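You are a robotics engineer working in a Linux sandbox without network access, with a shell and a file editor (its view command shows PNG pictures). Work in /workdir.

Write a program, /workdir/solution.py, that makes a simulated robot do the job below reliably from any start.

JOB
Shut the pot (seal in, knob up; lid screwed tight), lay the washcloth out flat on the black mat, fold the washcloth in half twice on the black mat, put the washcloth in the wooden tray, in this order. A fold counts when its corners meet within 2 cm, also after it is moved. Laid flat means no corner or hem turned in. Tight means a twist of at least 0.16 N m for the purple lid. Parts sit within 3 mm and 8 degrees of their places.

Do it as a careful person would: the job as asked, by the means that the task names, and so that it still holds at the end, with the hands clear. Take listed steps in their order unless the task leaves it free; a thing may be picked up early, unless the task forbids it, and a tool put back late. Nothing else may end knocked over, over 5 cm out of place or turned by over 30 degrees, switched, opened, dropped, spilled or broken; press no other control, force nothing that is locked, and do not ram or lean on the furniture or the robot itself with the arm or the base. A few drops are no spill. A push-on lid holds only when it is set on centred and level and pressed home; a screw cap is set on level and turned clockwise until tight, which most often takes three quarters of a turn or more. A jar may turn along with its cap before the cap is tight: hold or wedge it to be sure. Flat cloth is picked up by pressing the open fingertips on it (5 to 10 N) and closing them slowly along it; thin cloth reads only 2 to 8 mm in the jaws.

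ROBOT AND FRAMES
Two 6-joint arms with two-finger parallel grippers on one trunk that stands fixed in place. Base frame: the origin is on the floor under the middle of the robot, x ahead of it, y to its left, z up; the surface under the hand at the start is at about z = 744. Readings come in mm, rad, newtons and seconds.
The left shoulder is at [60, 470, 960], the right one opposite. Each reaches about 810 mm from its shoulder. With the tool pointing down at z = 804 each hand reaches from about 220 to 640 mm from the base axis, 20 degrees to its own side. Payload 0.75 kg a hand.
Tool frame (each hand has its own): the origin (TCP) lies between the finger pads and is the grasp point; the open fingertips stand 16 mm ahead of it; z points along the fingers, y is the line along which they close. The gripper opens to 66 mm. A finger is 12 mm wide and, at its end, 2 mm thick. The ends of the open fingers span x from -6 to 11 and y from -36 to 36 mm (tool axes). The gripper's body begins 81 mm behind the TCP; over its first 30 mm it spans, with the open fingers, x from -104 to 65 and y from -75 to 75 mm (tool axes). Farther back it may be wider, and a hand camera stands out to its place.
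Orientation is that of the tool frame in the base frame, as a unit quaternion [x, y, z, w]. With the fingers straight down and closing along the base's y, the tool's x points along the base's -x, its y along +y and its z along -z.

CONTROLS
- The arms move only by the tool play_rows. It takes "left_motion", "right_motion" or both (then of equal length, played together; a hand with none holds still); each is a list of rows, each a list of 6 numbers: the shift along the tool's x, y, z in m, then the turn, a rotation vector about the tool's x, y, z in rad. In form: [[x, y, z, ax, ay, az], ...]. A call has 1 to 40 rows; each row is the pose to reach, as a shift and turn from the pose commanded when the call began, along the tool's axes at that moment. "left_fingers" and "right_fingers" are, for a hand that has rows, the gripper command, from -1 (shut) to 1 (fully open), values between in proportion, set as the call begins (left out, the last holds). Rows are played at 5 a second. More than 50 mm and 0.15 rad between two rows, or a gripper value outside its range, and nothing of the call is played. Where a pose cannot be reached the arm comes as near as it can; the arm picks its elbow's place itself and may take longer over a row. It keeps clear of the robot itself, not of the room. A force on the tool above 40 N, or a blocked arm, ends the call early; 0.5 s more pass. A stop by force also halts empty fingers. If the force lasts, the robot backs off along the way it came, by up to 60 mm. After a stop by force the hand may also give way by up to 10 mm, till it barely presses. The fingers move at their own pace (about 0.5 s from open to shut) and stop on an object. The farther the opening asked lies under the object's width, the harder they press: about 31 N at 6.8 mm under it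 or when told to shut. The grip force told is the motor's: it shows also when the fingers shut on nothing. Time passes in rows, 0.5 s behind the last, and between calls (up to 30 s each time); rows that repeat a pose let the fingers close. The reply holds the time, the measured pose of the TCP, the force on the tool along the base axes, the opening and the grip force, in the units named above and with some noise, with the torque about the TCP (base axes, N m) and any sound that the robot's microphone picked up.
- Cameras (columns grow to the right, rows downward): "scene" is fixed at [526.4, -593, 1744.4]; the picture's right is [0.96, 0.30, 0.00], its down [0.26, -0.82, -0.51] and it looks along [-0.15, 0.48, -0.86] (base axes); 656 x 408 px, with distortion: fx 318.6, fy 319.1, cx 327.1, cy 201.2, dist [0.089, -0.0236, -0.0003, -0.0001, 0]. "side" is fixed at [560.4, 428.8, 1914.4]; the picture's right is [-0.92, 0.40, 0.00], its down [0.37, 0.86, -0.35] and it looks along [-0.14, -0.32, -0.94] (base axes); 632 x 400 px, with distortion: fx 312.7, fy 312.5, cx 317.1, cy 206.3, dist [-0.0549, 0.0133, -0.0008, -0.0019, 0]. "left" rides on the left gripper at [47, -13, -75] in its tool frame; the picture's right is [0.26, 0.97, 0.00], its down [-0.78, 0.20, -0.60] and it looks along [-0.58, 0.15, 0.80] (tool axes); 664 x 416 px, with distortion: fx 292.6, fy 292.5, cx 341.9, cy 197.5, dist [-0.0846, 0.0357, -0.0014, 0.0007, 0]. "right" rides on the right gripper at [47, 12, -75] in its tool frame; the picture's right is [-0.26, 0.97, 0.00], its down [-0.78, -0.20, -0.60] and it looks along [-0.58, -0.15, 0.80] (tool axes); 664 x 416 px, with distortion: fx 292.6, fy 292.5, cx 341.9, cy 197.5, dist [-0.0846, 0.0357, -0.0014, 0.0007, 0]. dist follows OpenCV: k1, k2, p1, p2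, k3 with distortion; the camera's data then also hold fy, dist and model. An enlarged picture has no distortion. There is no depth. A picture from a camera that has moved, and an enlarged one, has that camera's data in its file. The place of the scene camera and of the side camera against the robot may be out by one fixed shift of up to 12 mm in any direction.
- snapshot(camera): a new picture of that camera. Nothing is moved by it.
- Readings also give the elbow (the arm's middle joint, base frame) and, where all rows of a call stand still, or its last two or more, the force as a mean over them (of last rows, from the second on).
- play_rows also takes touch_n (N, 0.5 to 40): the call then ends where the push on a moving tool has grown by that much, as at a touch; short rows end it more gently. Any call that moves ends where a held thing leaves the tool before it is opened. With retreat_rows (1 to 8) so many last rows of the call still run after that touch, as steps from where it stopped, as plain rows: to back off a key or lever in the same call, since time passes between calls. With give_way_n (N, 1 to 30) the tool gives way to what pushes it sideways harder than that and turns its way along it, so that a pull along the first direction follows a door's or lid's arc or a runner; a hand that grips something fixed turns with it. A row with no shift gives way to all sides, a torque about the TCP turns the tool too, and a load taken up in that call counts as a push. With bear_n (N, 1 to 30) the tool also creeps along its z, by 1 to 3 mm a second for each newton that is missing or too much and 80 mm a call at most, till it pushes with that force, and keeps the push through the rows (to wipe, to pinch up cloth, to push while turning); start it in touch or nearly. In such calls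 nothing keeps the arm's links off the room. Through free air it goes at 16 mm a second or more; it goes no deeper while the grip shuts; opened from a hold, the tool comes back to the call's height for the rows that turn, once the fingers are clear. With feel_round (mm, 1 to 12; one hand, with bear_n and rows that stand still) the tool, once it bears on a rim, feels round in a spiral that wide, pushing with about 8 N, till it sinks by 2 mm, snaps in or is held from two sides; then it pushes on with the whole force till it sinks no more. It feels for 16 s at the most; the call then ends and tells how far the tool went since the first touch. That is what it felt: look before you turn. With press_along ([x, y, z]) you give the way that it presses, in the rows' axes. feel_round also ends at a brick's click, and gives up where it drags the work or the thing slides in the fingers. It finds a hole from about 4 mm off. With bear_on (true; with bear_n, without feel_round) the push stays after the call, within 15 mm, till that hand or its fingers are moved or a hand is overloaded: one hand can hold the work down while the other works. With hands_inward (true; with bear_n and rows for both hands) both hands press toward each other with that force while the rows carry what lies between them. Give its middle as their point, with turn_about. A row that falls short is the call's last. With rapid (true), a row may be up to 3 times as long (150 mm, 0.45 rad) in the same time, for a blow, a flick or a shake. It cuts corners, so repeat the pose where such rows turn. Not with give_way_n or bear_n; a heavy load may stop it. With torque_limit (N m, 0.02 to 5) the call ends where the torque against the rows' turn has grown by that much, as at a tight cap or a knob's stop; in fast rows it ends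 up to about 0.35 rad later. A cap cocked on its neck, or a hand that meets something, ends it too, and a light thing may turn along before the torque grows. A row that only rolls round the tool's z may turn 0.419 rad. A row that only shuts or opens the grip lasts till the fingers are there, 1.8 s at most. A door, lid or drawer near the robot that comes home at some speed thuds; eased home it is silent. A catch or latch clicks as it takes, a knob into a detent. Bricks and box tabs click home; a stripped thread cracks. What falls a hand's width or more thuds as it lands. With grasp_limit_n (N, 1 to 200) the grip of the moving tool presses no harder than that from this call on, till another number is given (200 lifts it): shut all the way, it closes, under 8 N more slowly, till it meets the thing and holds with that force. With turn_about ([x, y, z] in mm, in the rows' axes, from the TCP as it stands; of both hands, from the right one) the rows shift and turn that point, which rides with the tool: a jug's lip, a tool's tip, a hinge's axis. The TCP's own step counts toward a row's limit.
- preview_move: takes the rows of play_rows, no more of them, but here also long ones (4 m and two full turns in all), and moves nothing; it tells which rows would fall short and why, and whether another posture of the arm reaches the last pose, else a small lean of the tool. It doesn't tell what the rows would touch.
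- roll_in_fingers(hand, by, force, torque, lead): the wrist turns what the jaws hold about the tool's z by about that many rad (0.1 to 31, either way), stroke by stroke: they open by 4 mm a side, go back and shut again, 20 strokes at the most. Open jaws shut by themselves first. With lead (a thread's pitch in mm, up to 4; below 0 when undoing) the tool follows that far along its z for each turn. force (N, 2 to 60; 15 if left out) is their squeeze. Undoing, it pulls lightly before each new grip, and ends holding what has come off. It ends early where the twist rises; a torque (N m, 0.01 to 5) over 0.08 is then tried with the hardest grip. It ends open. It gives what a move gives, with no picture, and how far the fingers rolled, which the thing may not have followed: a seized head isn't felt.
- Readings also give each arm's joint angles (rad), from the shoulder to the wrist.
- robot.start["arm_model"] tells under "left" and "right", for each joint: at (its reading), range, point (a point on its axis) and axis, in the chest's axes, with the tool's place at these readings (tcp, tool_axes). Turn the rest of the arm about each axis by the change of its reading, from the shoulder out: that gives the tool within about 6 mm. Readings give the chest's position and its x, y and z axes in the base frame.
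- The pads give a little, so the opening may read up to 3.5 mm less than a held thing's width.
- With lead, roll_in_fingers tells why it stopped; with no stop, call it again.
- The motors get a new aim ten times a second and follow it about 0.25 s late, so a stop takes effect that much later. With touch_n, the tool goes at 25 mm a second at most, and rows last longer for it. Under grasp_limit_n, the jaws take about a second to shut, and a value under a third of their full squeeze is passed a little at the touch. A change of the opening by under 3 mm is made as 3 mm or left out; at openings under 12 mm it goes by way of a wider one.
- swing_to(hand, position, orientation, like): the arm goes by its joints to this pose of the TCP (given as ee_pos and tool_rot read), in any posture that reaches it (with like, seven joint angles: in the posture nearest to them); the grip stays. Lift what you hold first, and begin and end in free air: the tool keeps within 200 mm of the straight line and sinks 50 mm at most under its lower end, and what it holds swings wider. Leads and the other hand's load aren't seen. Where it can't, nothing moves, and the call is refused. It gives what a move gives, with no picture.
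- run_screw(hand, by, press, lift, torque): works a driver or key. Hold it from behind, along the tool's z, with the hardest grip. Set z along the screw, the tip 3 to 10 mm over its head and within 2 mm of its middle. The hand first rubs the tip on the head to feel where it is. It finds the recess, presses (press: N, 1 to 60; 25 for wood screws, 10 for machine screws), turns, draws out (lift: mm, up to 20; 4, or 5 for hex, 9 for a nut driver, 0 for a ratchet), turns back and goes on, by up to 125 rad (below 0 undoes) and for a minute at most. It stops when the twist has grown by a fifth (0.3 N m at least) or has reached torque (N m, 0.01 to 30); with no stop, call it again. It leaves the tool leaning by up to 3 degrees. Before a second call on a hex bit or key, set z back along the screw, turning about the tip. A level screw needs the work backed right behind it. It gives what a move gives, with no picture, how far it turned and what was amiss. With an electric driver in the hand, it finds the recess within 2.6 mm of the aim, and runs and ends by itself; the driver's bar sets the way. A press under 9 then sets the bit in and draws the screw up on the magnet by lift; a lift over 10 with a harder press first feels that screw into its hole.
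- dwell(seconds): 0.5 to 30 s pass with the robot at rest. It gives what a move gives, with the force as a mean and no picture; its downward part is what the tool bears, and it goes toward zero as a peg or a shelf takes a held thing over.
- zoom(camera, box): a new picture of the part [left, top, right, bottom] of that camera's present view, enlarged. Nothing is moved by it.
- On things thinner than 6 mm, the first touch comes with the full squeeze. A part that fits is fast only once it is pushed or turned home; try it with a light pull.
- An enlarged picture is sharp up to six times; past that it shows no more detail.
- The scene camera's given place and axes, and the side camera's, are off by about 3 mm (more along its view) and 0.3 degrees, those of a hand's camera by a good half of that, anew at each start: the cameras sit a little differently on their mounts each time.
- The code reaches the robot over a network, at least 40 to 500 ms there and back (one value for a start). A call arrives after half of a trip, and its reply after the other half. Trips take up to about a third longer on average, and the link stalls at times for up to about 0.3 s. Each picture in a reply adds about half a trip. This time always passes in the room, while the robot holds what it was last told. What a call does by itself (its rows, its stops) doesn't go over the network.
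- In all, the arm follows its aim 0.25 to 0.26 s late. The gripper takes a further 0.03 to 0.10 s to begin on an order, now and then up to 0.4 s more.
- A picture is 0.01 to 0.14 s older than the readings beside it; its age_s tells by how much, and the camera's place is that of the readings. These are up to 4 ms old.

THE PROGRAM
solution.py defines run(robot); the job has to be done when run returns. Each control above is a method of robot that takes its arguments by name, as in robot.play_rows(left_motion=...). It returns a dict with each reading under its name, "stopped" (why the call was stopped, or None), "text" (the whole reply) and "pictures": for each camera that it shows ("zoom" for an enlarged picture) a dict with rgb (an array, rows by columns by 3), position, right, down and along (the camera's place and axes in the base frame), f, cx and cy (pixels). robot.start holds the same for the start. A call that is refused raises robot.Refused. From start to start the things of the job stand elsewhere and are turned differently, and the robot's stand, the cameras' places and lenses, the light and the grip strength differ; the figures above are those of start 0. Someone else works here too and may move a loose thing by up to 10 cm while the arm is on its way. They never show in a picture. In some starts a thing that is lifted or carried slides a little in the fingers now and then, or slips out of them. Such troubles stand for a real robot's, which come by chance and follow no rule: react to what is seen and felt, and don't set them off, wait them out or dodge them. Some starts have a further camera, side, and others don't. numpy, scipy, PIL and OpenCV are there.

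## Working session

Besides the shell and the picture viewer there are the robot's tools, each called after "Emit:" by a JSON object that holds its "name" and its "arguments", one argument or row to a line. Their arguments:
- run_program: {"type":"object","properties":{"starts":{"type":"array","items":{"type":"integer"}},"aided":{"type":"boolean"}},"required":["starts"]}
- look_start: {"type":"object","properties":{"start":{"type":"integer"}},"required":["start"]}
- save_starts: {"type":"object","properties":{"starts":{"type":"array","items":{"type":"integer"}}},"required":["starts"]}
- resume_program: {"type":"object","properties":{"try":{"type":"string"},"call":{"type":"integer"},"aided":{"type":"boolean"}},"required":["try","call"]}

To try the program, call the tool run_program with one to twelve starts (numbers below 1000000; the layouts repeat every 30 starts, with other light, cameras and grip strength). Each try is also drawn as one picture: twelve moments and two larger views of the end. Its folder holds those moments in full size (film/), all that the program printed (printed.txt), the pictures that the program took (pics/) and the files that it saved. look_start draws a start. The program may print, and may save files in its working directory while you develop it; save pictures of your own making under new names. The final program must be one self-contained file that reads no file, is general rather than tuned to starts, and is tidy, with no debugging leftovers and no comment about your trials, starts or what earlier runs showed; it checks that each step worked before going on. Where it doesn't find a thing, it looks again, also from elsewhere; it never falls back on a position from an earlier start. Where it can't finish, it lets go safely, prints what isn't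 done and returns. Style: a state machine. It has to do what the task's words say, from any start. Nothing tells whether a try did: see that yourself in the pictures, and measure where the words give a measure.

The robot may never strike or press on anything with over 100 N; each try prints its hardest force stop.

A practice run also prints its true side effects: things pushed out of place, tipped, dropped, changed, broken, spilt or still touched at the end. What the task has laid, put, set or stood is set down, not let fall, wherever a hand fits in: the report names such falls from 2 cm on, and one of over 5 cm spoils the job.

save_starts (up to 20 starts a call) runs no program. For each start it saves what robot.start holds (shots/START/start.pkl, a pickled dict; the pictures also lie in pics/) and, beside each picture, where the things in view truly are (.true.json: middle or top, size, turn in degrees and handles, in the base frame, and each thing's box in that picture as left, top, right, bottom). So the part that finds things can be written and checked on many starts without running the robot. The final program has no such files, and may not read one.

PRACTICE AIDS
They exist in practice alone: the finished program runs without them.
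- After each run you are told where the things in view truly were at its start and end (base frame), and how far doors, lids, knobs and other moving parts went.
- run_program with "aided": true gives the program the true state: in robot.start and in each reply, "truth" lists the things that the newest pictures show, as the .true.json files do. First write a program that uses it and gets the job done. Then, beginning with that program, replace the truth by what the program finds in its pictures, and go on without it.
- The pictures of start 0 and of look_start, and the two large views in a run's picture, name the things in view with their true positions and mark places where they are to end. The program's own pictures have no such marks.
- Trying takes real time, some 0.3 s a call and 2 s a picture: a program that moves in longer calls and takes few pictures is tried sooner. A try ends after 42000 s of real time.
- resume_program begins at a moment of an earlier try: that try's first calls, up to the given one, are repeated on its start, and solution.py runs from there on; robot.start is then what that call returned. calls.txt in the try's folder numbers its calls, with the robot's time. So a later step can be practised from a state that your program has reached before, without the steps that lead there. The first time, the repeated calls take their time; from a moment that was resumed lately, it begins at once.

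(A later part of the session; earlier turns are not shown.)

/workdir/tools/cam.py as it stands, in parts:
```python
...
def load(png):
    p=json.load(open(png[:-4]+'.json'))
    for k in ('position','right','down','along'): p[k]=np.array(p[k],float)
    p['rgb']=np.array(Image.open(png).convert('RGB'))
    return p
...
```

```bash
cd /workdir && cat exp/c4.py exp/h2.py exp/h5.py; cat lg show
```

```text
def hang(rig,mat,a,over):
    b=rig.other(a); H=at_height(mat.place([-110,a.side*40]),MAT_Z+450)
    t=a.pose.tip; y=a.azimuth(H)
    lead(rig,{a:[(t+[0,0,60],a.yaw),(at_height(over,MAT_Z+400),a.yaw),(H,y)]},speed=180)
    eye=b.shoulder+[230,b.side*-40,-10]
    rig.move({b:aim_pose(b,eye,a.pose.tip-[0,0,260])},speed=200,rest=2,openings={b:66})
    h=hanging_length(rig.look(b.name),a.pose.tip); logcloth(rig); log('HANG',h,'true',a.pose.tip[2]-corners(rig)[:,2].min(),'held at',np.sort(np.linalg.norm(corners(rig)-a.pose.tip,axis=1)))
    return h
def trail(rig,mat,a,h,drag=170):
    b=rig.other(a); rig.move({b:rest_pose(b).shifted([-40,b.side*60,0])},speed=200)
    S=mat.place([-180,-a.side*170]); d=unit(mat.place([100,a.side*330])-S); y=a.azimuth(at_height(mat.place([-100,0]),0))
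    lead(rig,{a:[(at_height(S,MAT_Z+h+25),y)]},speed=180,rest=3)
    S=a.pose.tip[:2]
    lead(rig,{a:[(at_height(S+d*130,MAT_Z+h-45),y),(at_height(S+d*(drag+h-70),MAT_Z+90),y),(at_height(S+d*(drag+h-30),MAT_Z+20),y)]},speed=150,rest=1); st('trailed',a)
def tail(v,head):
    A=max(v.corners,key=lambda c:length(c.place-head[:2])); W=length(A.place-head[:2]); log('tail',A.place,W,A.score,'err',np.linalg.norm(corners(RIG)[:,:2]-A.place,axis=1).min()); return A,W
def main(robot):
    global RIG
    rig,mat=begin(robot); L,R=rig.arms; RIG=rig
    c=np.array(TRUTH['washcloth']['centre'])+rig.off
    yc=np.clip(0,mat.centre[1]-45,mat.centre[1]+45)
    v=watch(rig,[L],c[:2])
    for i in np.argsort(-np.linalg.norm(v.outline-v.middle,axis=1))[::3]:
        p=v.outline[i]; d=unit(v.middle-p); P=pinch_pose(L,at_height(p+20*d,746),bearing(d),1.0)
        if P is not None: break
    onhem=False
    for attempt in range(4):
        pinch(rig,{L:P},opening=36)
        h=hang(rig,mat,L,v.middle)
        if h==0: return
        trail(rig,mat,L,h); head=L.pose.tip
        if onhem and 325<h<395: break
        release(rig,[L]); v=watch(rig,[L,R],(head[:2]+mat.place([-150,-100]))/2); park(rig,[R]); A,W=tail(v,head)
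        w=(1,-1)[int(np.argmax(A.hems))]; d=min(max(A.hems)-8,80); onhem=h>260 and d>45
        if onhem:
            t=unit(v.along(A.index,w*d)-v.along(A.index,w*(d-25))); P=pinch_pose(L,at_height(v.along(A.index,w*d)+w*10*across(t),745),bearing(t),1.5)
        else: P=pinch_pose(L,at_height(A.place+20*A.inward,745),bearing(A.inward),1.5)
    else: return
    v=watch(rig,[R],mat.place([-90,-30])); A,W=tail(v,head)
    pinch(rig,{R:pinch_pose(R,at_height(A.place+20*A.inward,745),bearing(A.inward),.8)},opening=34)
    W=max(length(L.pose.tip-R.pose.tip)-5,h-35); log('W',W)
    def both(x,z,W): return {a:np.array([mat.centre[0]+x,yc+a.side*W/2,MAT_Z+z]) for a in rig.arms}
    def spun():
        d=wrap(np.pi/2-bearing(L.pose.tip-R.pose.tip)); return {a:a.yaw+d for a in rig.arms}
    Y=spun(); T=[both(-230,255,W),both(-110,185,W),both(70,70,W),both(110,20,W)]
    lead(rig,{a:[(a.pose.tip+[0,0,180],a.yaw),(T[0][a],Y[a])] for a in rig.arms},rest=4); see(rig,mat.place([-230,0]),200,(760,1050))
    lead(rig,{a:[(t[a],Y[a]) for t in T[1:]] for a in rig.arms},rest=1)
    release(rig,[L]); v=watch(rig,[L],mat.place([-60,0]))
    D=min(v.corners,key=lambda k:k.place[0]); log('D',D.place,D.score,length(D.place-R.pose.tip[:2]),'err',np.linalg.norm(corners(RIG)[:,:2]-D.place,axis=1).min())
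    if abs(length(D.place-R.pose.tip[:2])-280)>45: return
    pinch(rig,{L:pinch_pose(L,at_height(D.place+20*D.inward,745),bearing(D.inward),.8)},opening=34)
    W=268; Y=spun(); log('yaws',np.degrees(list(Y.values())))
    T=[both(-50,200,W),both(170,310,W),both(90,240,W),both(-130,55,W),both(-180,8,W)]
    lead(rig,{a:[(T[0][a],Y[a]),(T[1][a],Y[a])] for a in rig.arms},rest=4); see(rig,mat.place([100,0]),200,(760,1050))
    lead(rig,{a:[(t[a],Y[a]) for t in T[2:]] for a in rig.arms},rest=1)
    release(rig,rig.arms); v=watch(rig,[L,R],mat.place([-50,0]))
    checkpoint('flat',(rig,mat))
D=lambda a,b: unit([a,b])
def scene_view(rig,centre,half):
    box=np.array([[centre[0]+a*half[0],centre[1]+b*half[1],744] for a in(-1,1) for b in(-1,1)])
    v=ClothView(Plan(centre,half,1.),[rig.look_at('scene',box)]); logcloth(rig); return v
def cerr(rig,p): return np.linalg.norm(corners(rig)[:,:2]-p,axis=1).min()
def shot(rig,film,p,half=90,cams=('scene',)):
    for c in cams: film.append(side(rig,c,at_height(p,p[2] if len(p)>2 else 744),half))
    logcloth(rig)
def fold1(rig,mat,H,V):
    v=watch(rig,rig.arms,mat.place([-40,-30]))
    N={h:v.corner_towards([-1,h.arm.side]).place for h in H.both}; F={h:v.corner_towards([1,h.arm.side]).place for h in H.both}
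    ahead=unit(sum(F.values())-sum(N.values())); a=bearing(ahead); left=across(ahead)
    inw={h:unit(ahead-h.arm.side*left) for h in H.both}
    if V.get('iron'):
        for d in (12,28):
            G={h.arm:nip_pose(at_height(N[h]+d*inw[h],745.5),tool_axes(a-h.arm.side*.785)) for h in H.both}
            land(rig,G,{k:0 for k in G},8); rig.move({k:g.shifted(25*UP) for k,g in G.items()})
        v=watch(rig,rig.arms,mat.place([-60,-30])); N={h:v.corner_towards([-1,h.arm.side]).place for h in H.both}
    H.pinch({h:h.plan_pinch(N[h]+10*inw[h],[a-h.arm.side*2.356],0.1) for h in H.both},34)
    xf=max(mat.centre[0]-55,470); W=length(H.left.stance[:2]-H.right.stance[:2]); yc=(H.left.stance[1]+H.right.stance[1])/2
    def S(h,x,z,yaw): return stance([x,yc+h.arm.side*W/2],z,-h.arm.side*yaw)
    H.carry({h:[h.stance+[0,0,25,0,0,0],S(h,xf-235,110,1.7)] for h in H.both},speed=100,rest=2)
    v=scene_view(rig,[xf,yc],[130,220]); F={h:v.corner_towards([1,h.arm.side]).place for h in H.both}; log('far',F.values(),[cerr(rig,p) for p in F.values()])
    left=unit(F[H.left]-F[H.right]); ahead=-across(left); a=bearing(ahead); T={}
    for h in H.both:
        e=stance(F[h]-6*unit(ahead+h.arm.side*left),8,a-h.arm.side*.785); s=h.stance; T[h]=[]
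        for k,z in((.35,128),(.6,112),(.82,72),(.95,35),(1,8)):
            q=s+(e-s)*k; q[2]=z; T[h].append(q)
    H.carry(T,speed=110,rest=2); film=[]
    for h in H.both: shot(rig,film,h.place,45)
    H.release(H.both); v=watch(rig,rig.arms,[xf-74,yc]); mismatch(rig); dump('fold1',np.hstack(film))
    return v
def fold2(rig,mat,H,V,v):
    L,R=H.both; film=[]
    FR,NR,FL,NL=[v.corner_towards(d).place for d in([1,-1],[-1,-1],[1,1],[-1,1])]
    left=unit(FL+NL-FR-NR); ahead=-across(left); a=bearing(ahead)
    dr,dl=V['dr'],V['dl']
    H.pinch({R:R.plan_pinch(FR+dr*unit(left-ahead),[a-.785])},V['wr']); film.append(own(rig,R.arm,30)); logcloth(rig)
    H.pinch({L:L.plan_pinch(NR+dl*unit(left+ahead),[a-.785])},V['wl']); film.append(own(rig,L.arm,30)); logcloth(rig)
    xs={h:h.stance[0] for h in H.both}; yt=max(mat.centre[1]-190,min(FR[1],-110))
    lean={L:.75*heading(-.55),R:np.zeros(2)}
    def S(h,y,z): return stance([xs[h],y],z,-.785,lean[h])
    H.carry({h:[h.stance+[0,0,30,0,0,0]] for h in H.both},speed=60); shot(rig,film,(L.place+R.place)/2,70)
    H.carry({h:[S(h,yt+10,150),S(h,yt-10,305),S(h,yt-20,285)] for h in H.both},speed=130,rest=3); shot(rig,film,(L.place+R.place)/2-130*UP,140)
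    H.carry({h:[S(h,yt+60,235),S(h,yt+195,130)] for h in H.both},speed=110,rest=2); xc=(xs[L]+xs[R])/2; shot(rig,film,np.array([xc,yt+90,790]),110)
    v=scene_view(rig,[xc,yt+10],[140,90]); T={R:v.corner_towards([1,-1]).place,L:v.corner_towards([-1,-1]).place}; log('tail',T.values(),cerr(rig,T[R]))
    ahead=unit(T[R]-T[L]); left=across(ahead); a=bearing(ahead)
    E={R:stance(T[R]+V['er']*unit(left-ahead),9,a-.785),L:stance(T[L]+V['el']*unit(left+ahead),13,a-.785,lean[L]*.8)}; P={}
    for h in H.both:
        s=h.stance; P[h]=[]
        for k,z in((.3,130),(.58,110),(.82,70),(.95,35),(1,E[h][2])):
            q=s+(E[h]-s)*k; q[2]=z; P[h].append(q)
    H.carry(P,speed=100,rest=2); shot(rig,film,(L.place+R.place)/2,70)
    H.release(H.both); v=watch(rig,rig.arms,[xc,yt+74]); mismatch(rig); shot(rig,film,np.array([xc,yt+74]),70); dump('fold2',np.vstack([np.hstack(film[:4]),np.hstack(film[4:]+film[:1])]))
    return v
def tray(rig,mat,H,V,v):
    R=H.right; film=[]; park(rig,[rig.left])
    FR,NR,FL,NL=[v.corner_towards(d).place for d in([1,-1],[-1,-1],[1,1],[-1,1])]
    left=unit(FL+NL-FR-NR); ahead=-across(left); a=bearing(ahead)
    H.pinch({R:R.plan_pinch(FR+V['d4']*unit(left-ahead),[a-.785])},66); film.append(own(rig,R.arm,30)); logcloth(rig)
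    H.carry({R:[R.stance+[0,0,30,0,0,0]]},speed=60); shot(rig,film,R.place,60)
    t=TRUTH['cloth tray']; C=(np.array(t['top'])+rig.off)[:2]; b=wrap(np.radians(t['yaw']),np.pi/2)-.785; d=heading(b)
    def S(k,z): return stance(C+k*d,z,b)
    H.carry({R:[R.stance+[-25,25,110,0,0,0],R.stance+[-50,50,215,0,0,0],S(-130,245),S(-125,200)]},speed=130,rest=3); shot(rig,film,R.place-90*UP,110)
    H.carry({R:[S(-70,165),S(10,95),S(70,35),S(85,8)]},speed=90,rest=2); shot(rig,film,C,110)
    H.release([R],40); park(rig,[rig.right]); shot(rig,film,C,110,('scene','side')); mismatch(rig); dump('tray',np.vstack([np.hstack(film[:3]),np.hstack(film[3:])]))
def main(robot):
    V=variant(); rig,mat=resume(robot,V); H=Hands(rig)
    if V['start']==1: v=fold1(rig,mat,H,V); checkpoint('fold1',(rig,mat,v))
    else: v=watch(rig,rig.arms,mat.place([-110,-60]))
    if V['start']<=2: v=fold2(rig,mat,H,V,v); checkpoint('fold2',(rig,mat,v))
    tray(rig,mat,H,V,v)
D=lambda a,b: unit([a,b])
def scene_view(rig,centre,half):
    box=np.array([[centre[0]+a*half[0],centre[1]+b*half[1],744] for a in(-1,1) for b in(-1,1)])
    v=ClothView(Plan(centre,half,1.),[rig.look_at('scene',box)]); logcloth(rig); return v
def cerr(rig,p): return np.linalg.norm(corners(rig)[:,:2]-p,axis=1).min()
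def shot(rig,film,p,half=90,cams=('scene',)):
    for c in cams: film.append(side(rig,c,at_height(p,p[2] if len(p)>2 else 744),half))
    logcloth(rig)
ARC=((.35,135),(.6,115),(.82,72),(.95,35))
LOW=((.35,112),(.6,78),(.78,40),(.9,22))
def over(H,E,speed=110,ARC=ARC):
    T={}
    for h,e in E.items():
        s=h.stance; T[h]=[]
        for k,z in ARC+((1,e[2]),):
            q=s+(e-s)*k; q[2]=z; T[h].append(q)
    H.carry(T,speed=speed,rest=2)
def wipe(rig,H,out,z,w=26,far=24):
    arms=[h.arm for h in out]; rig.still(arms,2,{a:w for a in arms})
    rig.move({h.arm:[h.pose(h.stance+np.r_[d*k,dz,0,0,0]) for k,dz in((5,z-h.stance[2]),(far,z-h.stance[2]),(far+6,60))] for h,d in out.items()},speed=70)
def fold1(rig,mat,H,V):
    v=watch(rig,rig.arms,mat.place([-60,-30]))
    N={h:v.corner_towards([-1,h.arm.side]).place for h in H.both}; F={h:v.corner_towards([1,h.arm.side]).place for h in H.both}
    ahead=unit(sum(F.values())-sum(N.values())); a=bearing(ahead); left=across(ahead)
    inw={h:unit(ahead-h.arm.side*left) for h in H.both}
    H.pinch({h:h.plan_pinch(N[h]+10*inw[h],[a-h.arm.side*2.356],0.1) for h in H.both},34)
    xf=max(mat.centre[0]-55,470); W=length(H.left.stance[:2]-H.right.stance[:2]); yc=(H.left.stance[1]+H.right.stance[1])/2
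    def S(h,x,z,yaw): return stance([x,yc+h.arm.side*(W-2)/2],z,-h.arm.side*yaw)
    H.carry({h:[h.stance+[0,0,25,0,0,0],S(h,xf-232,110,1.7)] for h in H.both},speed=100,rest=2)
    v=scene_view(rig,[xf,yc],[130,220]); F={h:v.corner_towards([1,h.arm.side]).place for h in H.both}; log('far',F.values(),[cerr(rig,p) for p in F.values()])
    left=unit(F[H.left]-F[H.right]); ahead=-across(left); a=bearing(ahead); M=sum(F.values())/2-V['e1']*ahead
    over(H,{h:stance(M+h.arm.side*left*W/2,8,a-h.arm.side*.785) for h in H.both})
    wipe(rig,H,{h:unit(ahead+h.arm.side*left) for h in H.both},6); v=watch(rig,rig.arms,[xf-74,yc]); mismatch(rig)
    return v
def pan(rig,h,edge,inward,roll=.5,w=24,sweep=18,force=3):
    a=h.arm
    def at(d,z,w=w): return rolled(a,at_height(edge+d*inward,z),inward,roll,w)
    def lip():
        P=a.pose; y=P.R[:,1]*np.sign(P.R[:2,1]@inward); return P.p+P.R@[2.5,0,FINGER_TIP]-y*a.opening/2-UP*2*np.sin(roll)
    def rec(tag): n=lip(); log('  ',tag,'open',a.opening,'in %.1f side %.1f z %.1f'%((n[:2]-edge)@inward,(n[:2]-edge)@across(inward),n[2]-744),'F',a.force)
    G=at(-10,744); land(rig,{a:G},{a:w},force); rec('touch')
    rig.move({a:[a.pushing(at(sweep,744),-force*UP+at_height(force*.7*inward,0.))]},speed=20,rest=2,touching=True); rec('swept')
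    rig.play({a:[a.pushing(at(sweep,744,3),-1*UP)]*4},{a:0},touching=True,grasp_limit_n=30); rec('shut')
    h.nip=lowest_nip(0); h.stance=stance(h.place,.5,G.yaw,roll*inward)
def fold2(rig,mat,H,V,v):
    L,R=H.both; film=[]
    FR,NR,FL,NL=[v.corner_towards(d).place for d in([1,-1],[-1,-1],[1,1],[-1,1])]
    left=unit(FL+NL-FR-NR); ahead=-across(left); a=bearing(ahead)
    def scoop(h,c,inw,yaw,lt):
        sc=h.plan_pinch(c+V['dl']*inw,[yaw],least_tilt=lt); sc[4:]+=V['roll']*inw; sc[2]+=V['roll']*V['wl']/2; return sc
    iL,iR=unit(-left-ahead),unit(ahead-left); sc=V['kind']=='scoop'
    H.pinch({L:scoop(L,FL,iL,a-.785,0) if sc else L.plan_pinch(FL+V['dr']*iL,[a+V['y'][0]],0),R:scoop(R,NL,iR,a+.785,.5)},{L:V['wl'] if sc else V['wr'],R:V['wl']},{R.arm:V['bias']*iR,L.arm:sc*V['bias']*iL})
    film.append(own(rig,L.arm,30)); film.append(own(rig,R.arm,30)); logcloth(rig)
    first={h:h.stance.copy() for h in H.both}; gap=first[L][:2]-first[R][:2]; log('in',first[L][:2]-FL,first[R][:2]-NL,'gap',gap)
    yt=V['yt']; pull=yt-FR[1]
    lean={R:.8*heading(.7),L:np.zeros(2)}
    H.carry({h:[h.stance+[0,0,25,0,0,0],stance(first[h][:2]+left*(pull-V['short']),110,a+(V['y'][1] if h is L else .2),lean[h])] for h in H.both},speed=100,rest=2)
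    xc=(first[L][0]+first[R][0])/2; shot(rig,film,np.array([xc,yt+130,790]),130)
    v=scene_view(rig,[xc+40,yt+30],[120,90]); c=v.corner_towards([1,-1]); log('tail',c.place,np.degrees(bearing(c.inward)),cerr(rig,c.place))
    a=bearing(-c.inward)+.785; ahead=heading(a); left=across(ahead); e=c.place+V['er']*c.inward
    over(H,{L:stance(e,V['z'],a+V['y'][2]),R:stance(e-gap@ahead*ahead+V['en']*left,V['z'],a-V['yl'],V['lean']*heading(.1))},100,LOW); shot(rig,film,(L.place+R.place)/2,70); film.append(own(rig,L.arm,30)); film.append(own(rig,R.arm,30))
    wipe(rig,H,{L:unit(ahead-left)*V['wipeL'],R:unit(-left-ahead)},V['z']+2,far=V['wipe']); v=watch(rig,rig.arms,[xc,yt+74]); mismatch(rig); shot(rig,film,np.array([xc,yt+74]),70,('scene','side')); dump('fold2',np.hstack([film[i] for i in (0,3,4,6,7)]))
    return v
def tray(rig,mat,H,V,v):
    R=H.right; film=[]; park(rig,[rig.left])
    FR,NR,FL,NL=[v.corner_towards(d).place for d in([1,-1],[-1,-1],[1,1],[-1,1])]
    left=unit(FL+NL-FR-NR); ahead=-across(left); a=bearing(ahead)
    H.pinch({R:R.plan_pinch(FR+V['d4']*unit(left-ahead),[a-.785])},66); film.append(own(rig,R.arm,30)); logcloth(rig)
    H.carry({R:[R.stance+[0,0,30,0,0,0]]},speed=60); shot(rig,film,R.place,60,('scene',))
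    t=TRUTH['cloth tray']; C=(np.array(t['top'])+rig.off)[:2]; b=wrap(np.radians(t['yaw']),np.pi/2)-.785; d=heading(b)
    def S(k,z): return stance(C+k*d,z,b)
    H.carry({R:[R.stance+[-15,15,110,0,0,0],stance(R.stance[:2]+[-40,40],225,b),S(-130,245),S(-125,200)]},speed=130,rest=3); shot(rig,film,R.place-90*UP,110,('side',))
    H.carry({R:[S(-70,165),S(10,95),S(70,35),S(85,8)]},speed=90,rest=2); shot(rig,film,C,110)
    H.release([R],40); park(rig,[rig.right]); shot(rig,film,C,110,('scene','side')); mismatch(rig); dump('tray',np.hstack([film[i] for i in (0,1,3,4,5)]))
def main(robot):
    V=variant(); rig,mat=resume(robot,V); H=Hands(rig)
    if V['start']==1: v=fold1(rig,mat,H,V); checkpoint('fold1',(rig,mat,v))
    else: v=watch(rig,rig.arms,mat.place([-110,-60]))
    if V['start']<=2: v=fold2(rig,mat,H,V,v); checkpoint('fold2',(rig,mat,v))
    c=corners(rig)
    if np.linalg.norm(c[:,None]-c,axis=2).max()<28: tray(rig,mat,H,V,v)
#!/bin/bash
# lg RUNDIR... : short log
cd /workdir; for r in "$@"; do echo "== $r"; grep -v "view area\|variant\|checkp\|told: {'stopped" runs/$r*/log.txt -h | cut -c1-${W:-190} | awk '{k=$0; sub(/^\[[^]]*\] /,"",k); if(k!=p)print; p=k}'; done
#!/bin/bash
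# show RUNDIR firstcall lastcall [cols] [scale] : montage of pictures
cd /workdir; f=$(ls $1/pics/*.png | awk -F/ -v a=$2 -v b=$3 '{n=$NF+0; if(n>=a&&n<=b)print}')
python3 tools/mont.py viz/a.png ${4:-4} ${5:-0.7} $f
```

```bash
cd /workdir && cat old/65_clothmoves.py; cat tools/off.py tools/flow.py; ls runs | tail -30; cat runs/046_start9/log.txt | cut -c1-220 | head -70
```

```text
def nip_offset(axes):
    """From the TCP to where the fingertips meet the table: their lower corner if the hand leans."""
    lean = np.clip(-axes[2, 0] / 0.25, 0, 1)
    return axes @ [2.5 + 7 * lean, 0, FINGER_TIP]


def nip_pose(nip, axes):
    return Pose(nip - nip_offset(axes), axes)


def nip_of(pose):
    return pose.p + nip_offset(pose.R)


def carry_pose(arm, tip, yaw, least_tilt=0.0):
    """Fingertips at tip, swung out from the shoulder no more than reach demands; drawn in if need be."""
    tip = np.array(tip, float)
    for _ in range(40):
        for tilt in np.arange(least_tilt, 1.6, 0.03):
            pose = nip_pose(tip, tool_axes(yaw, tilt, arm.azimuth(tip)))
            if arm.reaches(pose, arm.STRETCH - 5):
                pose.yaw = yaw
                return pose
        tip = tip - 8 * at_height(heading(arm.azimuth(tip)), 0.0)
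    raise Trouble(f"the {arm.name} hand cannot carry the cloth there")


def pinch_pose(arm, tip, yaw, freedom=0.0):
    """Both fingertips level at tip, closing across yaw give or take freedom; None if out of reach."""
    best, best_cost = None, np.inf
    azimuth = arm.azimuth(tip)
    for change in np.arange(-freedom, freedom + 0.01, 0.1) if freedom else [0.0]:
        turned = azimuth + wrap(yaw + change - azimuth, np.pi)
        for tilt in np.arange(0.0, 0.85, 0.04):
            pose = nip_pose(tip, tool_axes(turned, tilt))
            if arm.reaches(pose):
                cost = 2 * tilt ** 2 + change ** 2
                if cost < best_cost:
                    best, best_cost = pose, cost
                    best.yaw = turned
                break
    return best


def watch_pose(arm, target, distance=540.0):
    """The camera sees target between the open fingers, from as steeply above as it can."""
    target = at_height(target, MAT_Z)
    azimuth = arm.azimuth(target)
    sight = unit([0, 0, FINGER_TIP] - arm.mount.p)
    side = unit(np.cross(sight, np.cross([0, 1, 0], sight)))
    for slant in np.arange(0.2, 1.3, 0.04):
        aimed = tool_axes(azimuth, slant)
        axes = aimed @ np.array([np.cross(side, sight), side, sight])
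        pose = Pose(target - distance * aimed[:, 2] - axes @ arm.mount.p, axes)
        if arm.reaches(pose, arm.STRETCH - 15):
            break
    return pose


def aim_pose(arm, eye, target):
    """The camera stands at eye and sees target between the open fingers."""
    sight = unit([0, 0, FINGER_TIP] - arm.mount.p)
    side = unit(np.cross(sight, np.cross([0, 1, 0], sight)))
    line = unit(target - eye)
    axes = tool_axes(bearing(line), np.arccos(-line[2])) @ np.array([np.cross(side, sight), side, sight])
    return Pose(eye - axes @ arm.mount.p, axes)


def hanging_length(picture, tip):
    """How far the cloth hangs down from tip; 0 if it does not."""
    step = 2.0
    sideways = at_height(across(unit((tip - picture.pose.p)[:2])), 0.0)
    drops, offsets = np.arange(0, tip[2] - MAT_Z, step), np.arange(-200, 201, step)
    pixels = picture.project(tip - drops[:, None, None] * UP + offsets[:, None] * sideways)
    cloth = cloth_masks(picture.sample(pixels), step)[0]
    labels = cv2.connectedComponents(cloth.astype(np.uint8))[1]
    below = labels[(drops > 20) & (drops < 120)][:, np.abs(offsets) < 50]
    dump('hang', picture.sample(pixels, picture.rgb.astype(np.float32)) * (0.6 + 0.4 * cloth[..., None]))  # DEV
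    if (below > 0).mean() < 0.15:
        return 0.0
    return float(drops[(labels == np.bincount(below[below > 0]).argmax()).any(axis=1)].max())


# offline access to the solution's code
import glob, pickle, numpy as np
src=''.join(open(f).read() for f in ['/workdir/src/10_geometry.py','/workdir/src/dev.py']+sorted(glob.glob('/workdir/src/[2-8]*.py')))
exec(compile(src,'sol','exec'))
_DEV['quiet']=True
def start(s): return pickle.load(open(f'/workdir/shots/{s}/start.pkl','rb'))
def runpics(d):
    out={}
    for n,r in pickle.load(open(d+'/pics.pkl','rb')).items():
        if r['rgb'] is None: continue
        p=Picture(dict(rgb=cv2.imdecode(r['rgb'],1),position=r['pose'][0],right=r['pose'][1][:,0],down=r['pose'][1][:,1],along=r['pose'][1][:,2],f=r['focal'][0],fy=r['focal'][1],cx=r['centre'][0],cy=r['centre'][1],dist=r['distortion']),r['table_colour'])
        p.camera=r['camera']; p.truth=r['truth']; p.number=n
        if r.get('tool'): p.tool=Pose(*r['tool'])
        if r.get('hidden') is not None: p.hidden=cv2.imdecode(r['hidden'],0).astype(np.float32)
        out[n]=p
    return out
import sys
from PIL import Image, ImageDraw
# flow layout: out scale files
def flow(files,out,scale=1.0,W=1500):
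    ims=[Image.open(f).convert('RGB') for f in files]
    ims=[i.resize((int(i.width*scale*(0.6 if i.width==664 else 1)),int(i.height*scale*(0.6 if i.width==664 else 1))),Image.LANCZOS) for i in ims]
    x=y=h=0;pos=[]
    for i in ims:
        if x+i.width>W and x: x=0;y+=h+3;h=0
        pos.append((x,y));x+=i.width+3;h=max(h,i.height)
    M=Image.new('RGB',(max(p[0]+i.width for p,i in zip(pos,ims)),y+h))
    for f,i,p in zip(files,ims,pos):
        t=f.split('start')[-1].replace('.jpg','').replace('_view',''); d=ImageDraw.Draw(i); d.rectangle((0,0,6*len(t)+4,11),fill=(0,0,0)); d.text((2,0),t,fill=(255,255,0)); M.paste(i,p)
    M.save(out)
flow(sys.argv[2:],'/workdir/viz/a.png',float(sys.argv[1]))
029_start17
029_start3
030_start17
031_start17
031_start5
032_start0
032_start11
032_start17
032_start2
032_start3
033_start0
033_start11
033_start2
033_start3
033_start5
034_start9
035_start9
036_start9
037_start9
038_start9
039_start9
040_start9
041_start9
042_start9
043_start9
044_start9
045_start9
046_start9
047_start9
048_start9
[0 0s] variant 0 {'ck': '038_start9/ck_fold1', 'start': 2, 'roll': 0.07, 'bias': 9, 'dr': 18, 'wr': 60, 'dl': 9, 'wl': 31, 'en': 0, 'z': 10, 'yl': 0.5, 'lean': 0.65, 'wipe': 24, 'wipeL': 1, 'd4': 21, 'yt': -70, 'short': 
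[82 198s] cloth [[468, -156, 751], [467, -149, 760], [477, 135, 752], [481, 138, 749]] open 0.51 top 760.0
[82 198s] view area 0.50 [([484, 140], 89, 1.0, [144, 294]), ([335, 143], 94, 1.0, [294, 150]), ([329, -156], 87, 1.0, [132, 294]), ([474, -161], 90, 1.0, [30, 132])]
[84 206s]   landed left off [ 0.5 -0.7  0.5] yaw -45.85 tilt 4.01 [ 7.3 -2.8  6.1]
[84 206s]   landed right off [ 0.3 -1.5  0.5] yaw 49.84 tilt 30.8 [ 2.5 12.1  3.6]
[85 207s]   shut left 2.2 off [-6.9 -9.3  1.5] [ 4.4 -3.3  6.6]
[85 207s]   shut right 2.0 off [12.1 -7.5  1.3] [3.7 8.4 5.1]
[87 207s] cloth [[468, -156, 753], [469, -144, 761], [468, 124, 756], [468, 124, 749]] open 0.49 top 761.0
[87 207s] in [-13.4 -15.6] [ 18.4 -14. ] gap [115.4  -6.6]
[88 212s]   carried left 2.2 [469.  180.2 106.8] off [-1.   0.7 -3.2] tilt 0.62
[88 212s]   carried right 1.8 [356.9 183.6 101.7] off [ 2.4 -2.4 -8.3] tilt 51.39
[89 212s] cloth [[468, -71, 753], [471, -55, 760], [468, 179, 858], [467, 180, 852]] open 0.44 top 858.0
[90 212s] view area 0.19 [([480, 50], 90, -0.5, [144, 96]), ([331, 50], 90, -0.1, [102, 144]), ([331, -59], 99, -0.0, [126, 102]), ([466, -70], 107, 0.0, [102, 126])]
[90 212s] cloth [[468, -70, 753], [471, -55, 760], [468, 179, 858], [467, 180, 852]] open 0.44 top 858.0
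[90 212s] tail [475.1 -69.7] 131.02 6.88
[91 217s]   carried left 2.0 [460.5 -58.1  13.1] off [-1.5 -3.5  3.1] tilt 25.39
[91 217s]   carried right 1.8 [351.2 -45.5  15.9] off [4.6 1.  5.9] tilt 37.96
[92 217s] cloth [[469, -71, 745], [473, -63, 758], [460, -53, 764], [460, -57, 758]] open 0.25 top 770.0
[99 227s] cloth [[469, -71, 746], [478, -70, 750], [473, -84, 750], [478, -66, 756]] open 0.27 top 767.0
[99 227s] view area 0.25 [([493, 74], 86, -0.1, [150, 138]), ([337, 69], 85, -0.1, [132, 156]), ([331, -63], 98, 0.6, [132, 132]), ([475, -87], 99, 0.0, [150, 138])]
[99 227s] MISMATCH [[-9.0, -1.0, -4.0], [5.0, 18.0, 6.0]] all 19.62
[101 227s] cloth [[469, -71, 746], [478, -70, 750], [473, -84, 750], [478, -66, 756]] open 0.27 top 767.0
[101 227s] checkpoint fold2
[104 239s]   landed right off [0.1 0.2 0.2] yaw -49.12 tilt 0.0 [ 0.8  1.1 10.1]
[105 245s]   shut right 4.8 off [ 0.1 -0.1  0.1] [ 0.9  1.4 12.1]
[106 245s] cloth [[464, -69, 745], [464, -70, 748], [473, -83, 751], [461, -65, 758]] open 0.26 top 780.0
[107 247s]   carried right 2.1 [464.8 -73.9  22.4] off [-1.9 -2.  -8.1] tilt 1.11
[108 247s] cloth [[462, -71, 766], [463, -72, 770], [472, -84, 772], [458, -66, 780]] open 0.25 top 794.0
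[109 253s]   carried right 2.1 [ 447.8 -218.3  205.5] off [-1.  -1.6  5.5] tilt 1.25
[110 253s] cloth [[446, -215, 948], [447, -215, 951], [457, -227, 954], [441, -210, 962]] open 0.12 top 970.0
[111 258s]   carried right 2.0 [ 597.3 -362.7    8.1] off [-0.   2.4  0.1] tilt 0.57
[112 258s] cloth [[594, -358, 752], [595, -359, 755], [605, -370, 757], [589, -352, 766]] open 0.22 top 780.0
[117 265s] cloth [[593, -357, 747], [601, -355, 752], [604, -372, 755], [599, -350, 757]] open 0.23 top 778.0
[117 265s] MISMATCH [[-8.0, -2.0, -5.0], [-5.0, 22.0, 2.0]] all 22.65
[117 265s] real seconds 157.73
```

```bash
cd /workdir && cat old/70_hand.py; head -1 runs/046_start9/log.txt; head -1 runs/047_start9/log.txt; head -1 runs/048_start9/log.txt; grep -h MISM runs/04[678]*/log.txt; head -1 runs/038_start9/log.txt; grep -h "MISM\|landed\|shut\|carried\|far" runs/038*/log.txt | head -30
```

```text
def stance(nip, z, yaw, lean=(0.0, 0.0)):
    """Where a hand's nip is, over the mat; which way its camera looks; which way, and how far, its fingers point out."""
    return np.r_[nip[:2], z, yaw, lean]


class Hand:
    """An arm that pinches and carries cloth, led by stances."""

    def __init__(self, arm):
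        self.arm = arm
        self.stance = None
        self.nip = np.array([2.5, 0.0, FINGER_TIP])

    @property
    def place(self):
        pose = self.arm.pose
        return pose.p + pose.R @ self.nip

    def exact_pose(self, stance, nip):
        axes = tool_axes(stance[3], length(stance[4:]), bearing(stance[4:]))
        return Pose(stance[:3] + MAT_Z * UP - axes @ nip, axes)

    def pose(self, stance):
        """The stance's pose, leaning out or back and at last drawn in as reach demands."""
        outward = heading(self.arm.azimuth(stance))
        for drawn in np.arange(0, 200, 8):
            for lean in sorted(np.arange(-0.6, 1.55 - stance[4:] @ outward, 0.03), key=abs):
                pose = self.exact_pose(stance + np.r_[-drawn * outward, 0, 0, lean * outward], self.nip)
                if self.arm.reaches(pose, self.arm.STRETCH - 5):
                    return pose
        raise Trouble(f"the {self.arm.name} hand cannot carry the cloth there")

    def plan_pinch(self, place, yaws, freedom=0.3, least_tilt=0.0):
        """The stance with both fingertips level at place, near one of these yaws; None if out of reach."""
        choices = []
        for yaw in yaws:
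            for change in np.arange(-freedom, freedom + 0.01, 0.1):
                for tilt in np.arange(least_tilt, 0.9, 0.04):
                    choice = stance(place, 0.5, yaw + change, tilt * heading(yaw + change))
                    if self.arm.reaches(self.exact_pose(choice, lowest_nip(tilt))):
                        choices.append((tilt ** 2 + 2 * change ** 2, len(choices), choice))
                        break
        return min(choices)[2] if choices else None


def lowest_nip(tilt):
    """Where the fingertips meet the table, in the tool frame: at their lower corner if the hand leans."""
    return np.array([2.5 + 7 * min(tilt / 0.25, 1.0), 0.0, FINGER_TIP])


class Hands:
    """What both hands do with cloth."""

    PRESS = 6.0
    HOLDS = 0.6

    def __init__(self, rig):
        self.rig = rig
        self.left, self.right = self.both = Hand(rig.left), Hand(rig.right)

    def pinch(self, stances, openings, bias={}):
        """Presses the open fingertips down at each hand's stance and shuts them."""
        if any(choice is None for choice in stances.values()):
            raise Trouble("the cloth is out of reach")
        goals = {}
        for hand, choice in stances.items():
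            hand.stance, hand.nip = choice, lowest_nip(length(choice[4:]))
            goals[hand.arm] = hand.exact_pose(choice, hand.nip)
        rig = self.rig
        rig.move({arm: [within_reach(arm, goal.shifted(70 * UP)), goal.shifted(30 * UP),
                        arm.pushing(goal, 12 * UP), arm.pushing(goal, 5 * UP)] for arm, goal in goals.items()},
                 openings={hand.arm: openings[hand] if isinstance(openings, dict) else openings for hand in stances}, rest=1)
        rig.move({arm: [arm.pushing(goal, 2 * UP), goal, arm.pushing(goal, -self.PRESS * UP),
                        arm.pushing(goal, -self.PRESS * UP).shifted(at_height(bias.get(arm, [0, 0]), 0.0))]
                  for arm, goal in goals.items()}, speed=30, rest=1, touching=True)
        for hand in stances: log("  landed", hand.arm.name, "off", hand.place - hand.stance[:3] - MAT_Z * UP, "yaw", np.degrees(hand.stance[3]), "tilt", np.degrees(length(hand.stance[4:])), hand.arm.force)  # DEV
        rig.shut(list(goals), 30)
        for hand in stances: log("  shut", hand.arm.name, hand.arm.opening, "off", hand.place - hand.stance[:3] - MAT_Z * UP, hand.arm.force)  # DEV
        for hand in stances:
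            hand.stance[:2] = hand.place[:2]

    def carry(self, tracks, speed=150.0, rest=1):
        """Leads the hands, in step, through their lists of stances."""
        legs = {hand: [hand.stance] + track for hand, track in tracks.items()}
        goals = {hand.arm: [] for hand in tracks}
        for k in range(len(next(iter(tracks.values())))):
            steps = max(max(length(leg[k + 1][:3] - leg[k][:3]) / 60, length(leg[k + 1][3:] - leg[k][3:]) / 0.4)
                        for leg in legs.values())
            for hand, leg in legs.items():
                goals[hand.arm] += [hand.pose(s) for s in np.linspace(leg[k], leg[k + 1], int(steps) + 2)[1:]]
                hand.stance = leg[k + 1]
        stopped = self.rig.move(goals, speed=speed, rest=rest)
        for hand in tracks: log("  carried", hand.arm.name, hand.arm.opening, hand.place - MAT_Z * UP, "off", hand.place - hand.stance[:3] - MAT_Z * UP, "tilt", np.degrees(np.arccos(-hand.arm.pose.R[2, 2])))  # DEV
        if stopped or any(hand.arm.opening < self.HOLDS for hand in tracks):
            raise Trouble("the cloth slipped or the hand was stopped")

    def release(self, hands, opening=26.0):
        """Opens the fingers and lifts them off the cloth."""
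        arms = [hand.arm for hand in hands]
        self.rig.still(arms, 2, {arm: opening for arm in arms})
        self.rig.move({arm: within_reach(arm, arm.pose.shifted(55 * UP)) for arm in arms}, speed=80)
[0 0s] variant 0 {'ck': '038_start9/ck_fold1', 'start': 2, 'roll': 0.07, 'bias': 9, 'dr': 18, 'wr': 60, 'dl': 9, 'wl': 31, 'en': 0, 'z': 10, 'yl': 0.5, 'lean': 0.65, 'wipe': 24, 'wipeL': 1, 'd4': 21, 'yt': -70, 'short': 34, 'kind': 'scoop', 'y': (0, 0, 0.785), 'er': 20} /workdir/runs/046_start9
[0 0s] variant 1 {'ck': '038_start9/ck_fold1', 'start': 2, 'roll': 0.07, 'bias': 9, 'dr': 18, 'wr': 60, 'dl': 9, 'wl': 31, 'en': 6, 'z': 10, 'yl': 0.5, 'lean': 0.65, 'wipe': 24, 'wipeL': 0, 'd4': 21, 'yt': -70, 'short': 34, 'kind': 'straddle', 'y': (0.785, 0.3, -0.785), 'er': 12} /workdir/runs/047_start9
[0 0s] variant 2 {'ck': '038_start9/ck_fold1', 'start': 2, 'roll': 0.07, 'bias': 9, 'dr': 18, 'wr': 60, 'dl': 9, 'wl': 31, 'en': 6, 'z': 10, 'yl': 0.5, 'lean': 0.65, 'wipe': 24, 'wipeL': 1, 'd4': 21, 'yt': -70, 'short': 34, 'kind': 'straddle', 'y': (0.7, 1.4, 1.85), 'er': 16} /workdir/runs/048_start9
[99 227s] MISMATCH [[-9.0, -1.0, -4.0], [5.0, 18.0, 6.0]] all 19.62
[117 265s] MISMATCH [[-8.0, -2.0, -5.0], [-5.0, 22.0, 2.0]] all 22.65
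[99 229s] MISMATCH [[-2.0, -18.0, -9.0], [2.0, 14.0, -8.0]] all 40.06
[99 234s] MISMATCH [[-5.0, 4.0, -2.0], [16.0, 21.0, 6.0]] all 62.21
[0 0s] variant 0 {'ck': '010_start9/ck_flat', 'start': 1, 'e1': 7, 'kind': 'straddle', 'dr': 15, 'wr': 58, 'dl': 12, 'wl': 34, 'er': 15, 'z': 12, 'yl': 0.5, 'wipe': 20, 'd4': 20} /workdir/runs/038_start9
[70 178s]   landed left off [-0.4  0.2  1.2] yaw -137.72 tilt 0.0 [0.  0.2 9.3]
[70 178s]   landed right off [-1.4  0.3  1.9] yaw 132.26 tilt 0.0 [-2.2 -1.  13.7]
[71 180s]   shut left 1.7 off [ 0.2 -0.4  1.4] [ 1.7 -1.7  8.4]
[71 180s]   shut right 1.5 off [0.8 1.9 1.8] [ 1.3  1.7 11.1]
[72 182s]   carried left 1.5 [239.2 138.  112. ] off [ 1.2 -1.9  2. ] tilt 0.37
[72 182s]   carried right 1.5 [ 238.6 -130.1  109. ] off [ 0.6  1.8 -1. ] tilt 0.09
[73 182s] far dict_values([array([483.9, 143.5]), array([ 470.1, -154.1])]) [np.float64(6.769817354297141), np.float64(2.1324133181731857)]
[74 187s]   carried left 1.5 [470.3 129.    4.3] off [-6.1 -2.8 -3.7] tilt 0.51
[74 187s]   carried right 1.5 [ 458.4 -141.9    6.8] off [-5.2 -0.2 -1.2] tilt 0.81
[79 195s] MISMATCH [[1.0, -7.0, -9.0], [4.0, 3.0, -3.0]] all 294.29
[81 203s]   landed right off [-0.5  1.1  0.5] yaw -46.12 tilt 0.0 [ 0.6  2.  11.5]
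[82 209s]   shut right 1.3 off [-0.8  0.6  0.2] [-0.   0.1 13.3]
[85 216s]   landed left off [ 2.1 -1.6  2.4] yaw -51.85 tilt 33.23 [ 3.3 -8.5  9.2]
[86 218s]   shut left 2.0 off [11.4  4.4  2.6] [ 1.9 -0.5 12.1]
[88 221s]   carried left 1.8 [ 346.9 -185.9   98.1] off [ -1.    2.9 -11.9] tilt 51.16
[88 221s]   carried right 1.3 [ 461.9 -191.7  105.6] off [-2.9  1.4 -4.4] tilt 0.87
```

```bash
cd /workdir && python3 - <<'E'
import json,glob
for s in range(30):
    t=json.load(open(glob.glob(f'shots/{s}/pics/*scene.true.json')[0]))
    if isinstance(t,dict): t=t.get('things',t)
    d={x['name']:x for x in t}
    m=d['black mat']['top']; w=d.get('washcloth')
    print(s,m[:2],{k:w[k] for k in w if k in('centre','size','own_corners','lies_open','top_z')} if w else None)
E
```

```text
0 [490.0, 50.0] {'centre': [557.0, 480.0, 757.0], 'top_z': 796.0, 'own_corners': [[566.0, 472.0, 741.0], [602.0, 387.0, 741.0], [498.0, 544.0, 741.0], [534.0, 624.0, 746.0]], 'lies_open': 0.3}
1 [540.0, 0.0] {'centre': [627.0, 368.0, 763.0], 'top_z': 806.0, 'own_corners': [[663.0, 378.0, 741.0], [699.0, 279.0, 749.0], [511.0, 372.0, 741.0], [567.0, 477.0, 741.0]], 'lies_open': 0.26}
2 [490.0, 50.0] {'centre': [563.0, 427.0, 763.0], 'top_z': 803.0, 'own_corners': [[598.0, 436.0, 748.0], [598.0, 324.0, 752.0], [485.0, 411.0, 744.0], [493.0, 538.0, 746.0]], 'lies_open': 0.24}
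3 [590.0, 0.0] {'centre': [615.0, 383.0, 757.0], 'top_z': 796.0, 'own_corners': [[627.0, 353.0, 745.0], [673.0, 286.0, 741.0], [544.0, 415.0, 745.0], [616.0, 527.0, 743.0]], 'lies_open': 0.33}
4 [540.0, 0.0] {'centre': [620.0, 347.0, 768.0], 'top_z': 823.0, 'own_corners': [[623.0, 352.0, 741.0], [646.0, 258.0, 741.0], [559.0, 393.0, 741.0], [629.0, 465.0, 743.0]], 'lies_open': 0.22}
5 [590.0, 50.0] {'centre': [660.0, 394.0, 758.0], 'top_z': 798.0, 'own_corners': [[692.0, 398.0, 742.0], [716.0, 312.0, 741.0], [614.0, 452.0, 741.0], [624.0, 522.0, 741.0]], 'lies_open': 0.3}
6 [490.0, 0.0] {'centre': [572.0, 396.0, 761.0], 'top_z': 800.0, 'own_corners': [[605.0, 395.0, 743.0], [622.0, 312.0, 747.0], [533.0, 378.0, 741.0], [511.0, 536.0, 752.0]], 'lies_open': 0.26}
7 [540.0, 0.0] {'centre': [626.0, 393.0, 762.0], 'top_z': 806.0, 'own_corners': [[640.0, 384.0, 741.0], [700.0, 320.0, 742.0], [533.0, 405.0, 741.0], [582.0, 519.0, 743.0]], 'lies_open': 0.29}
8 [440.0, 0.0] {'centre': [474.0, 392.0, 758.0], 'top_z': 797.0, 'own_corners': [[512.0, 395.0, 743.0], [551.0, 297.0, 748.0], [422.0, 443.0, 741.0], [424.0, 530.0, 748.0]], 'lies_open': 0.29}
9 [490.0, 50.0] {'centre': [550.0, 413.0, 762.0], 'top_z': 815.0, 'own_corners': [[563.0, 410.0, 741.0], [593.0, 322.0, 746.0], [496.0, 465.0, 741.0], [568.0, 547.0, 744.0]], 'lies_open': 0.24}
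10 [540.0, 0.0] {'centre': [593.0, 368.0, 759.0], 'top_z': 799.0, 'own_corners': [[660.0, 384.0, 741.0], [661.0, 288.0, 741.0], [515.0, 401.0, 742.0], [548.0, 497.0, 741.0]], 'lies_open': 0.3}
11 [440.0, 0.0] {'centre': [534.0, 377.0, 756.0], 'top_z': 792.0, 'own_corners': [[569.0, 379.0, 746.0], [573.0, 287.0, 741.0], [475.0, 414.0, 741.0], [500.0, 529.0, 744.0]], 'lies_open': 0.29}
12 [540.0, 0.0] {'centre': [575.0, 326.0, 755.0], 'top_z': 789.0, 'own_corners': [[622.0, 331.0, 745.0], [620.0, 248.0, 741.0], [535.0, 310.0, 741.0], [547.0, 486.0, 742.0]], 'lies_open': 0.36}
13 [490.0, 50.0] {'centre': [579.0, 408.0, 762.0], 'top_z': 804.0, 'own_corners': [[604.0, 407.0, 741.0], [662.0, 328.0, 750.0], [494.0, 432.0, 742.0], [527.0, 526.0, 741.0]], 'lies_open': 0.29}
14 [490.0, 50.0] {'centre': [546.0, 432.0, 762.0], 'top_z': 810.0, 'own_corners': [[562.0, 430.0, 741.0], [601.0, 344.0, 741.0], [467.0, 466.0, 741.0], [480.0, 557.0, 742.0]], 'lies_open': 0.26}
15 [490.0, 50.0] {'centre': [564.0, 402.0, 757.0], 'top_z': 795.0, 'own_corners': [[608.0, 405.0, 745.0], [610.0, 311.0, 741.0], [512.0, 449.0, 741.0], [533.0, 547.0, 742.0]], 'lies_open': 0.31}
16 [540.0, 0.0] {'centre': [623.0, 392.0, 761.0], 'top_z': 803.0, 'own_corners': [[649.0, 413.0, 741.0], [705.0, 320.0, 741.0], [535.0, 403.0, 742.0], [574.0, 491.0, 743.0]], 'lies_open': 0.27}
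17 [540.0, 0.0] {'centre': [634.0, 390.0, 760.0], 'top_z': 797.0, 'own_corners': [[635.0, 375.0, 741.0], [657.0, 295.0, 741.0], [556.0, 441.0, 741.0], [628.0, 523.0, 742.0]], 'lies_open': 0.27}
18 [490.0, 50.0] {'centre': [586.0, 395.0, 757.0], 'top_z': 796.0, 'own_corners': [[632.0, 392.0, 747.0], [614.0, 311.0, 741.0], [535.0, 452.0, 741.0], [576.0, 545.0, 751.0]], 'lies_open': 0.28}
19 [490.0, 0.0] {'centre': [551.0, 314.0, 756.0], 'top_z': 793.0, 'own_corners': [[587.0, 313.0, 741.0], [618.0, 223.0, 750.0], [498.0, 308.0, 741.0], [502.0, 458.0, 742.0]], 'lies_open': 0.37}
20 [490.0, 50.0] {'centre': [572.0, 397.0, 760.0], 'top_z': 798.0, 'own_corners': [[609.0, 393.0, 747.0], [600.0, 302.0, 741.0], [522.0, 464.0, 741.0], [592.0, 554.0, 747.0]], 'lies_open': 0.29}
21 [490.0, 0.0] {'centre': [569.0, 361.0, 756.0], 'top_z': 797.0, 'own_corners': [[605.0, 353.0, 741.0], [632.0, 261.0, 748.0], [499.0, 405.0, 741.0], [556.0, 520.0, 742.0]], 'lies_open': 0.35}
22 [490.0, 0.0] {'centre': [580.0, 389.0, 765.0], 'top_z': 812.0, 'own_corners': [[588.0, 389.0, 741.0], [598.0, 290.0, 750.0], [532.0, 436.0, 741.0], [555.0, 515.0, 741.0]], 'lies_open': 0.24}
23 [440.0, 100.0] {'centre': [508.0, 464.0, 760.0], 'top_z': 803.0, 'own_corners': [[530.0, 458.0, 741.0], [565.0, 387.0, 741.0], [420.0, 462.0, 742.0], [456.0, 606.0, 743.0]], 'lies_open': 0.32}
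24 [490.0, 100.0] {'centre': [567.0, 470.0, 764.0], 'top_z': 810.0, 'own_corners': [[575.0, 477.0, 741.0], [606.0, 374.0, 748.0], [503.0, 510.0, 741.0], [573.0, 600.0, 745.0]], 'lies_open': 0.23}
25 [540.0, 0.0] {'centre': [597.0, 357.0, 758.0], 'top_z': 791.0, 'own_corners': [[633.0, 369.0, 745.0], [647.0, 262.0, 755.0], [536.0, 333.0, 742.0], [540.0, 493.0, 742.0]], 'lies_open': 0.34}
26 [540.0, 0.0] {'centre': [629.0, 344.0, 766.0], 'top_z': 819.0, 'own_corners': [[626.0, 337.0, 741.0], [658.0, 246.0, 749.0], [556.0, 376.0, 741.0], [622.0, 486.0, 741.0]], 'lies_open': 0.25}
27 [540.0, 0.0] {'centre': [613.0, 379.0, 757.0], 'top_z': 799.0, 'own_corners': [[634.0, 372.0, 741.0], [620.0, 285.0, 741.0], [537.0, 445.0, 741.0], [600.0, 518.0, 747.0]], 'lies_open': 0.27}
28 [490.0, 50.0] {'centre': [556.0, 422.0, 760.0], 'top_z': 794.0, 'own_corners': [[582.0, 416.0, 741.0], [624.0, 332.0, 751.0], [497.0, 378.0, 743.0], [511.0, 569.0, 742.0]], 'lies_open': 0.34}
29 [490.0, 0.0] {'centre': [579.0, 399.0, 757.0], 'top_z': 799.0, 'own_corners': [[626.0, 402.0, 742.0], [637.0, 322.0, 741.0], [527.0, 400.0, 741.0], [527.0, 555.0, 743.0]], 'lies_open': 0.34}
```

```bash
cd /workdir && ls runs/010_start*/ | head -60; rm -f viz/a.png; python3 tools/flow.py 0.9 $(for d in runs/010_start* runs/009_start*; do ls $d/d*_view.jpg | head -1; done) 
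```

```text
runs/010_start0/:
calls.txt
ck_flat.pkl
d021_view.jpg
d027_hang.jpg
d034_view.jpg
d041_hang.jpg
d048_view.jpg
d055_hang.jpg
d062_view.jpg
d069_hang.jpg
d074_view.jpg
d079_see.jpg
d083_view.jpg
d088_see.jpg
d093_view.jpg
film
film.png
log.txt
pics
pics.pkl
printed.txt
solution.py

runs/010_start14/:
calls.txt
d021_view.jpg
d027_hang.jpg
d034_view.jpg
d041_hang.jpg
film
film.png
log.txt
pics
pics.pkl
printed.txt
solution.py

runs/010_start23/:
calls.txt
ck_flat.pkl
d021_view.jpg
d027_hang.jpg
d034_view.jpg
d041_hang.jpg
d046_view.jpg
d051_see.jpg
d055_view.jpg
d060_see.jpg
d065_view.jpg
film
film.png
log.txt
pics
pics.pkl
printed.txt
solution.py

runs/010_start5/:
calls.txt
```

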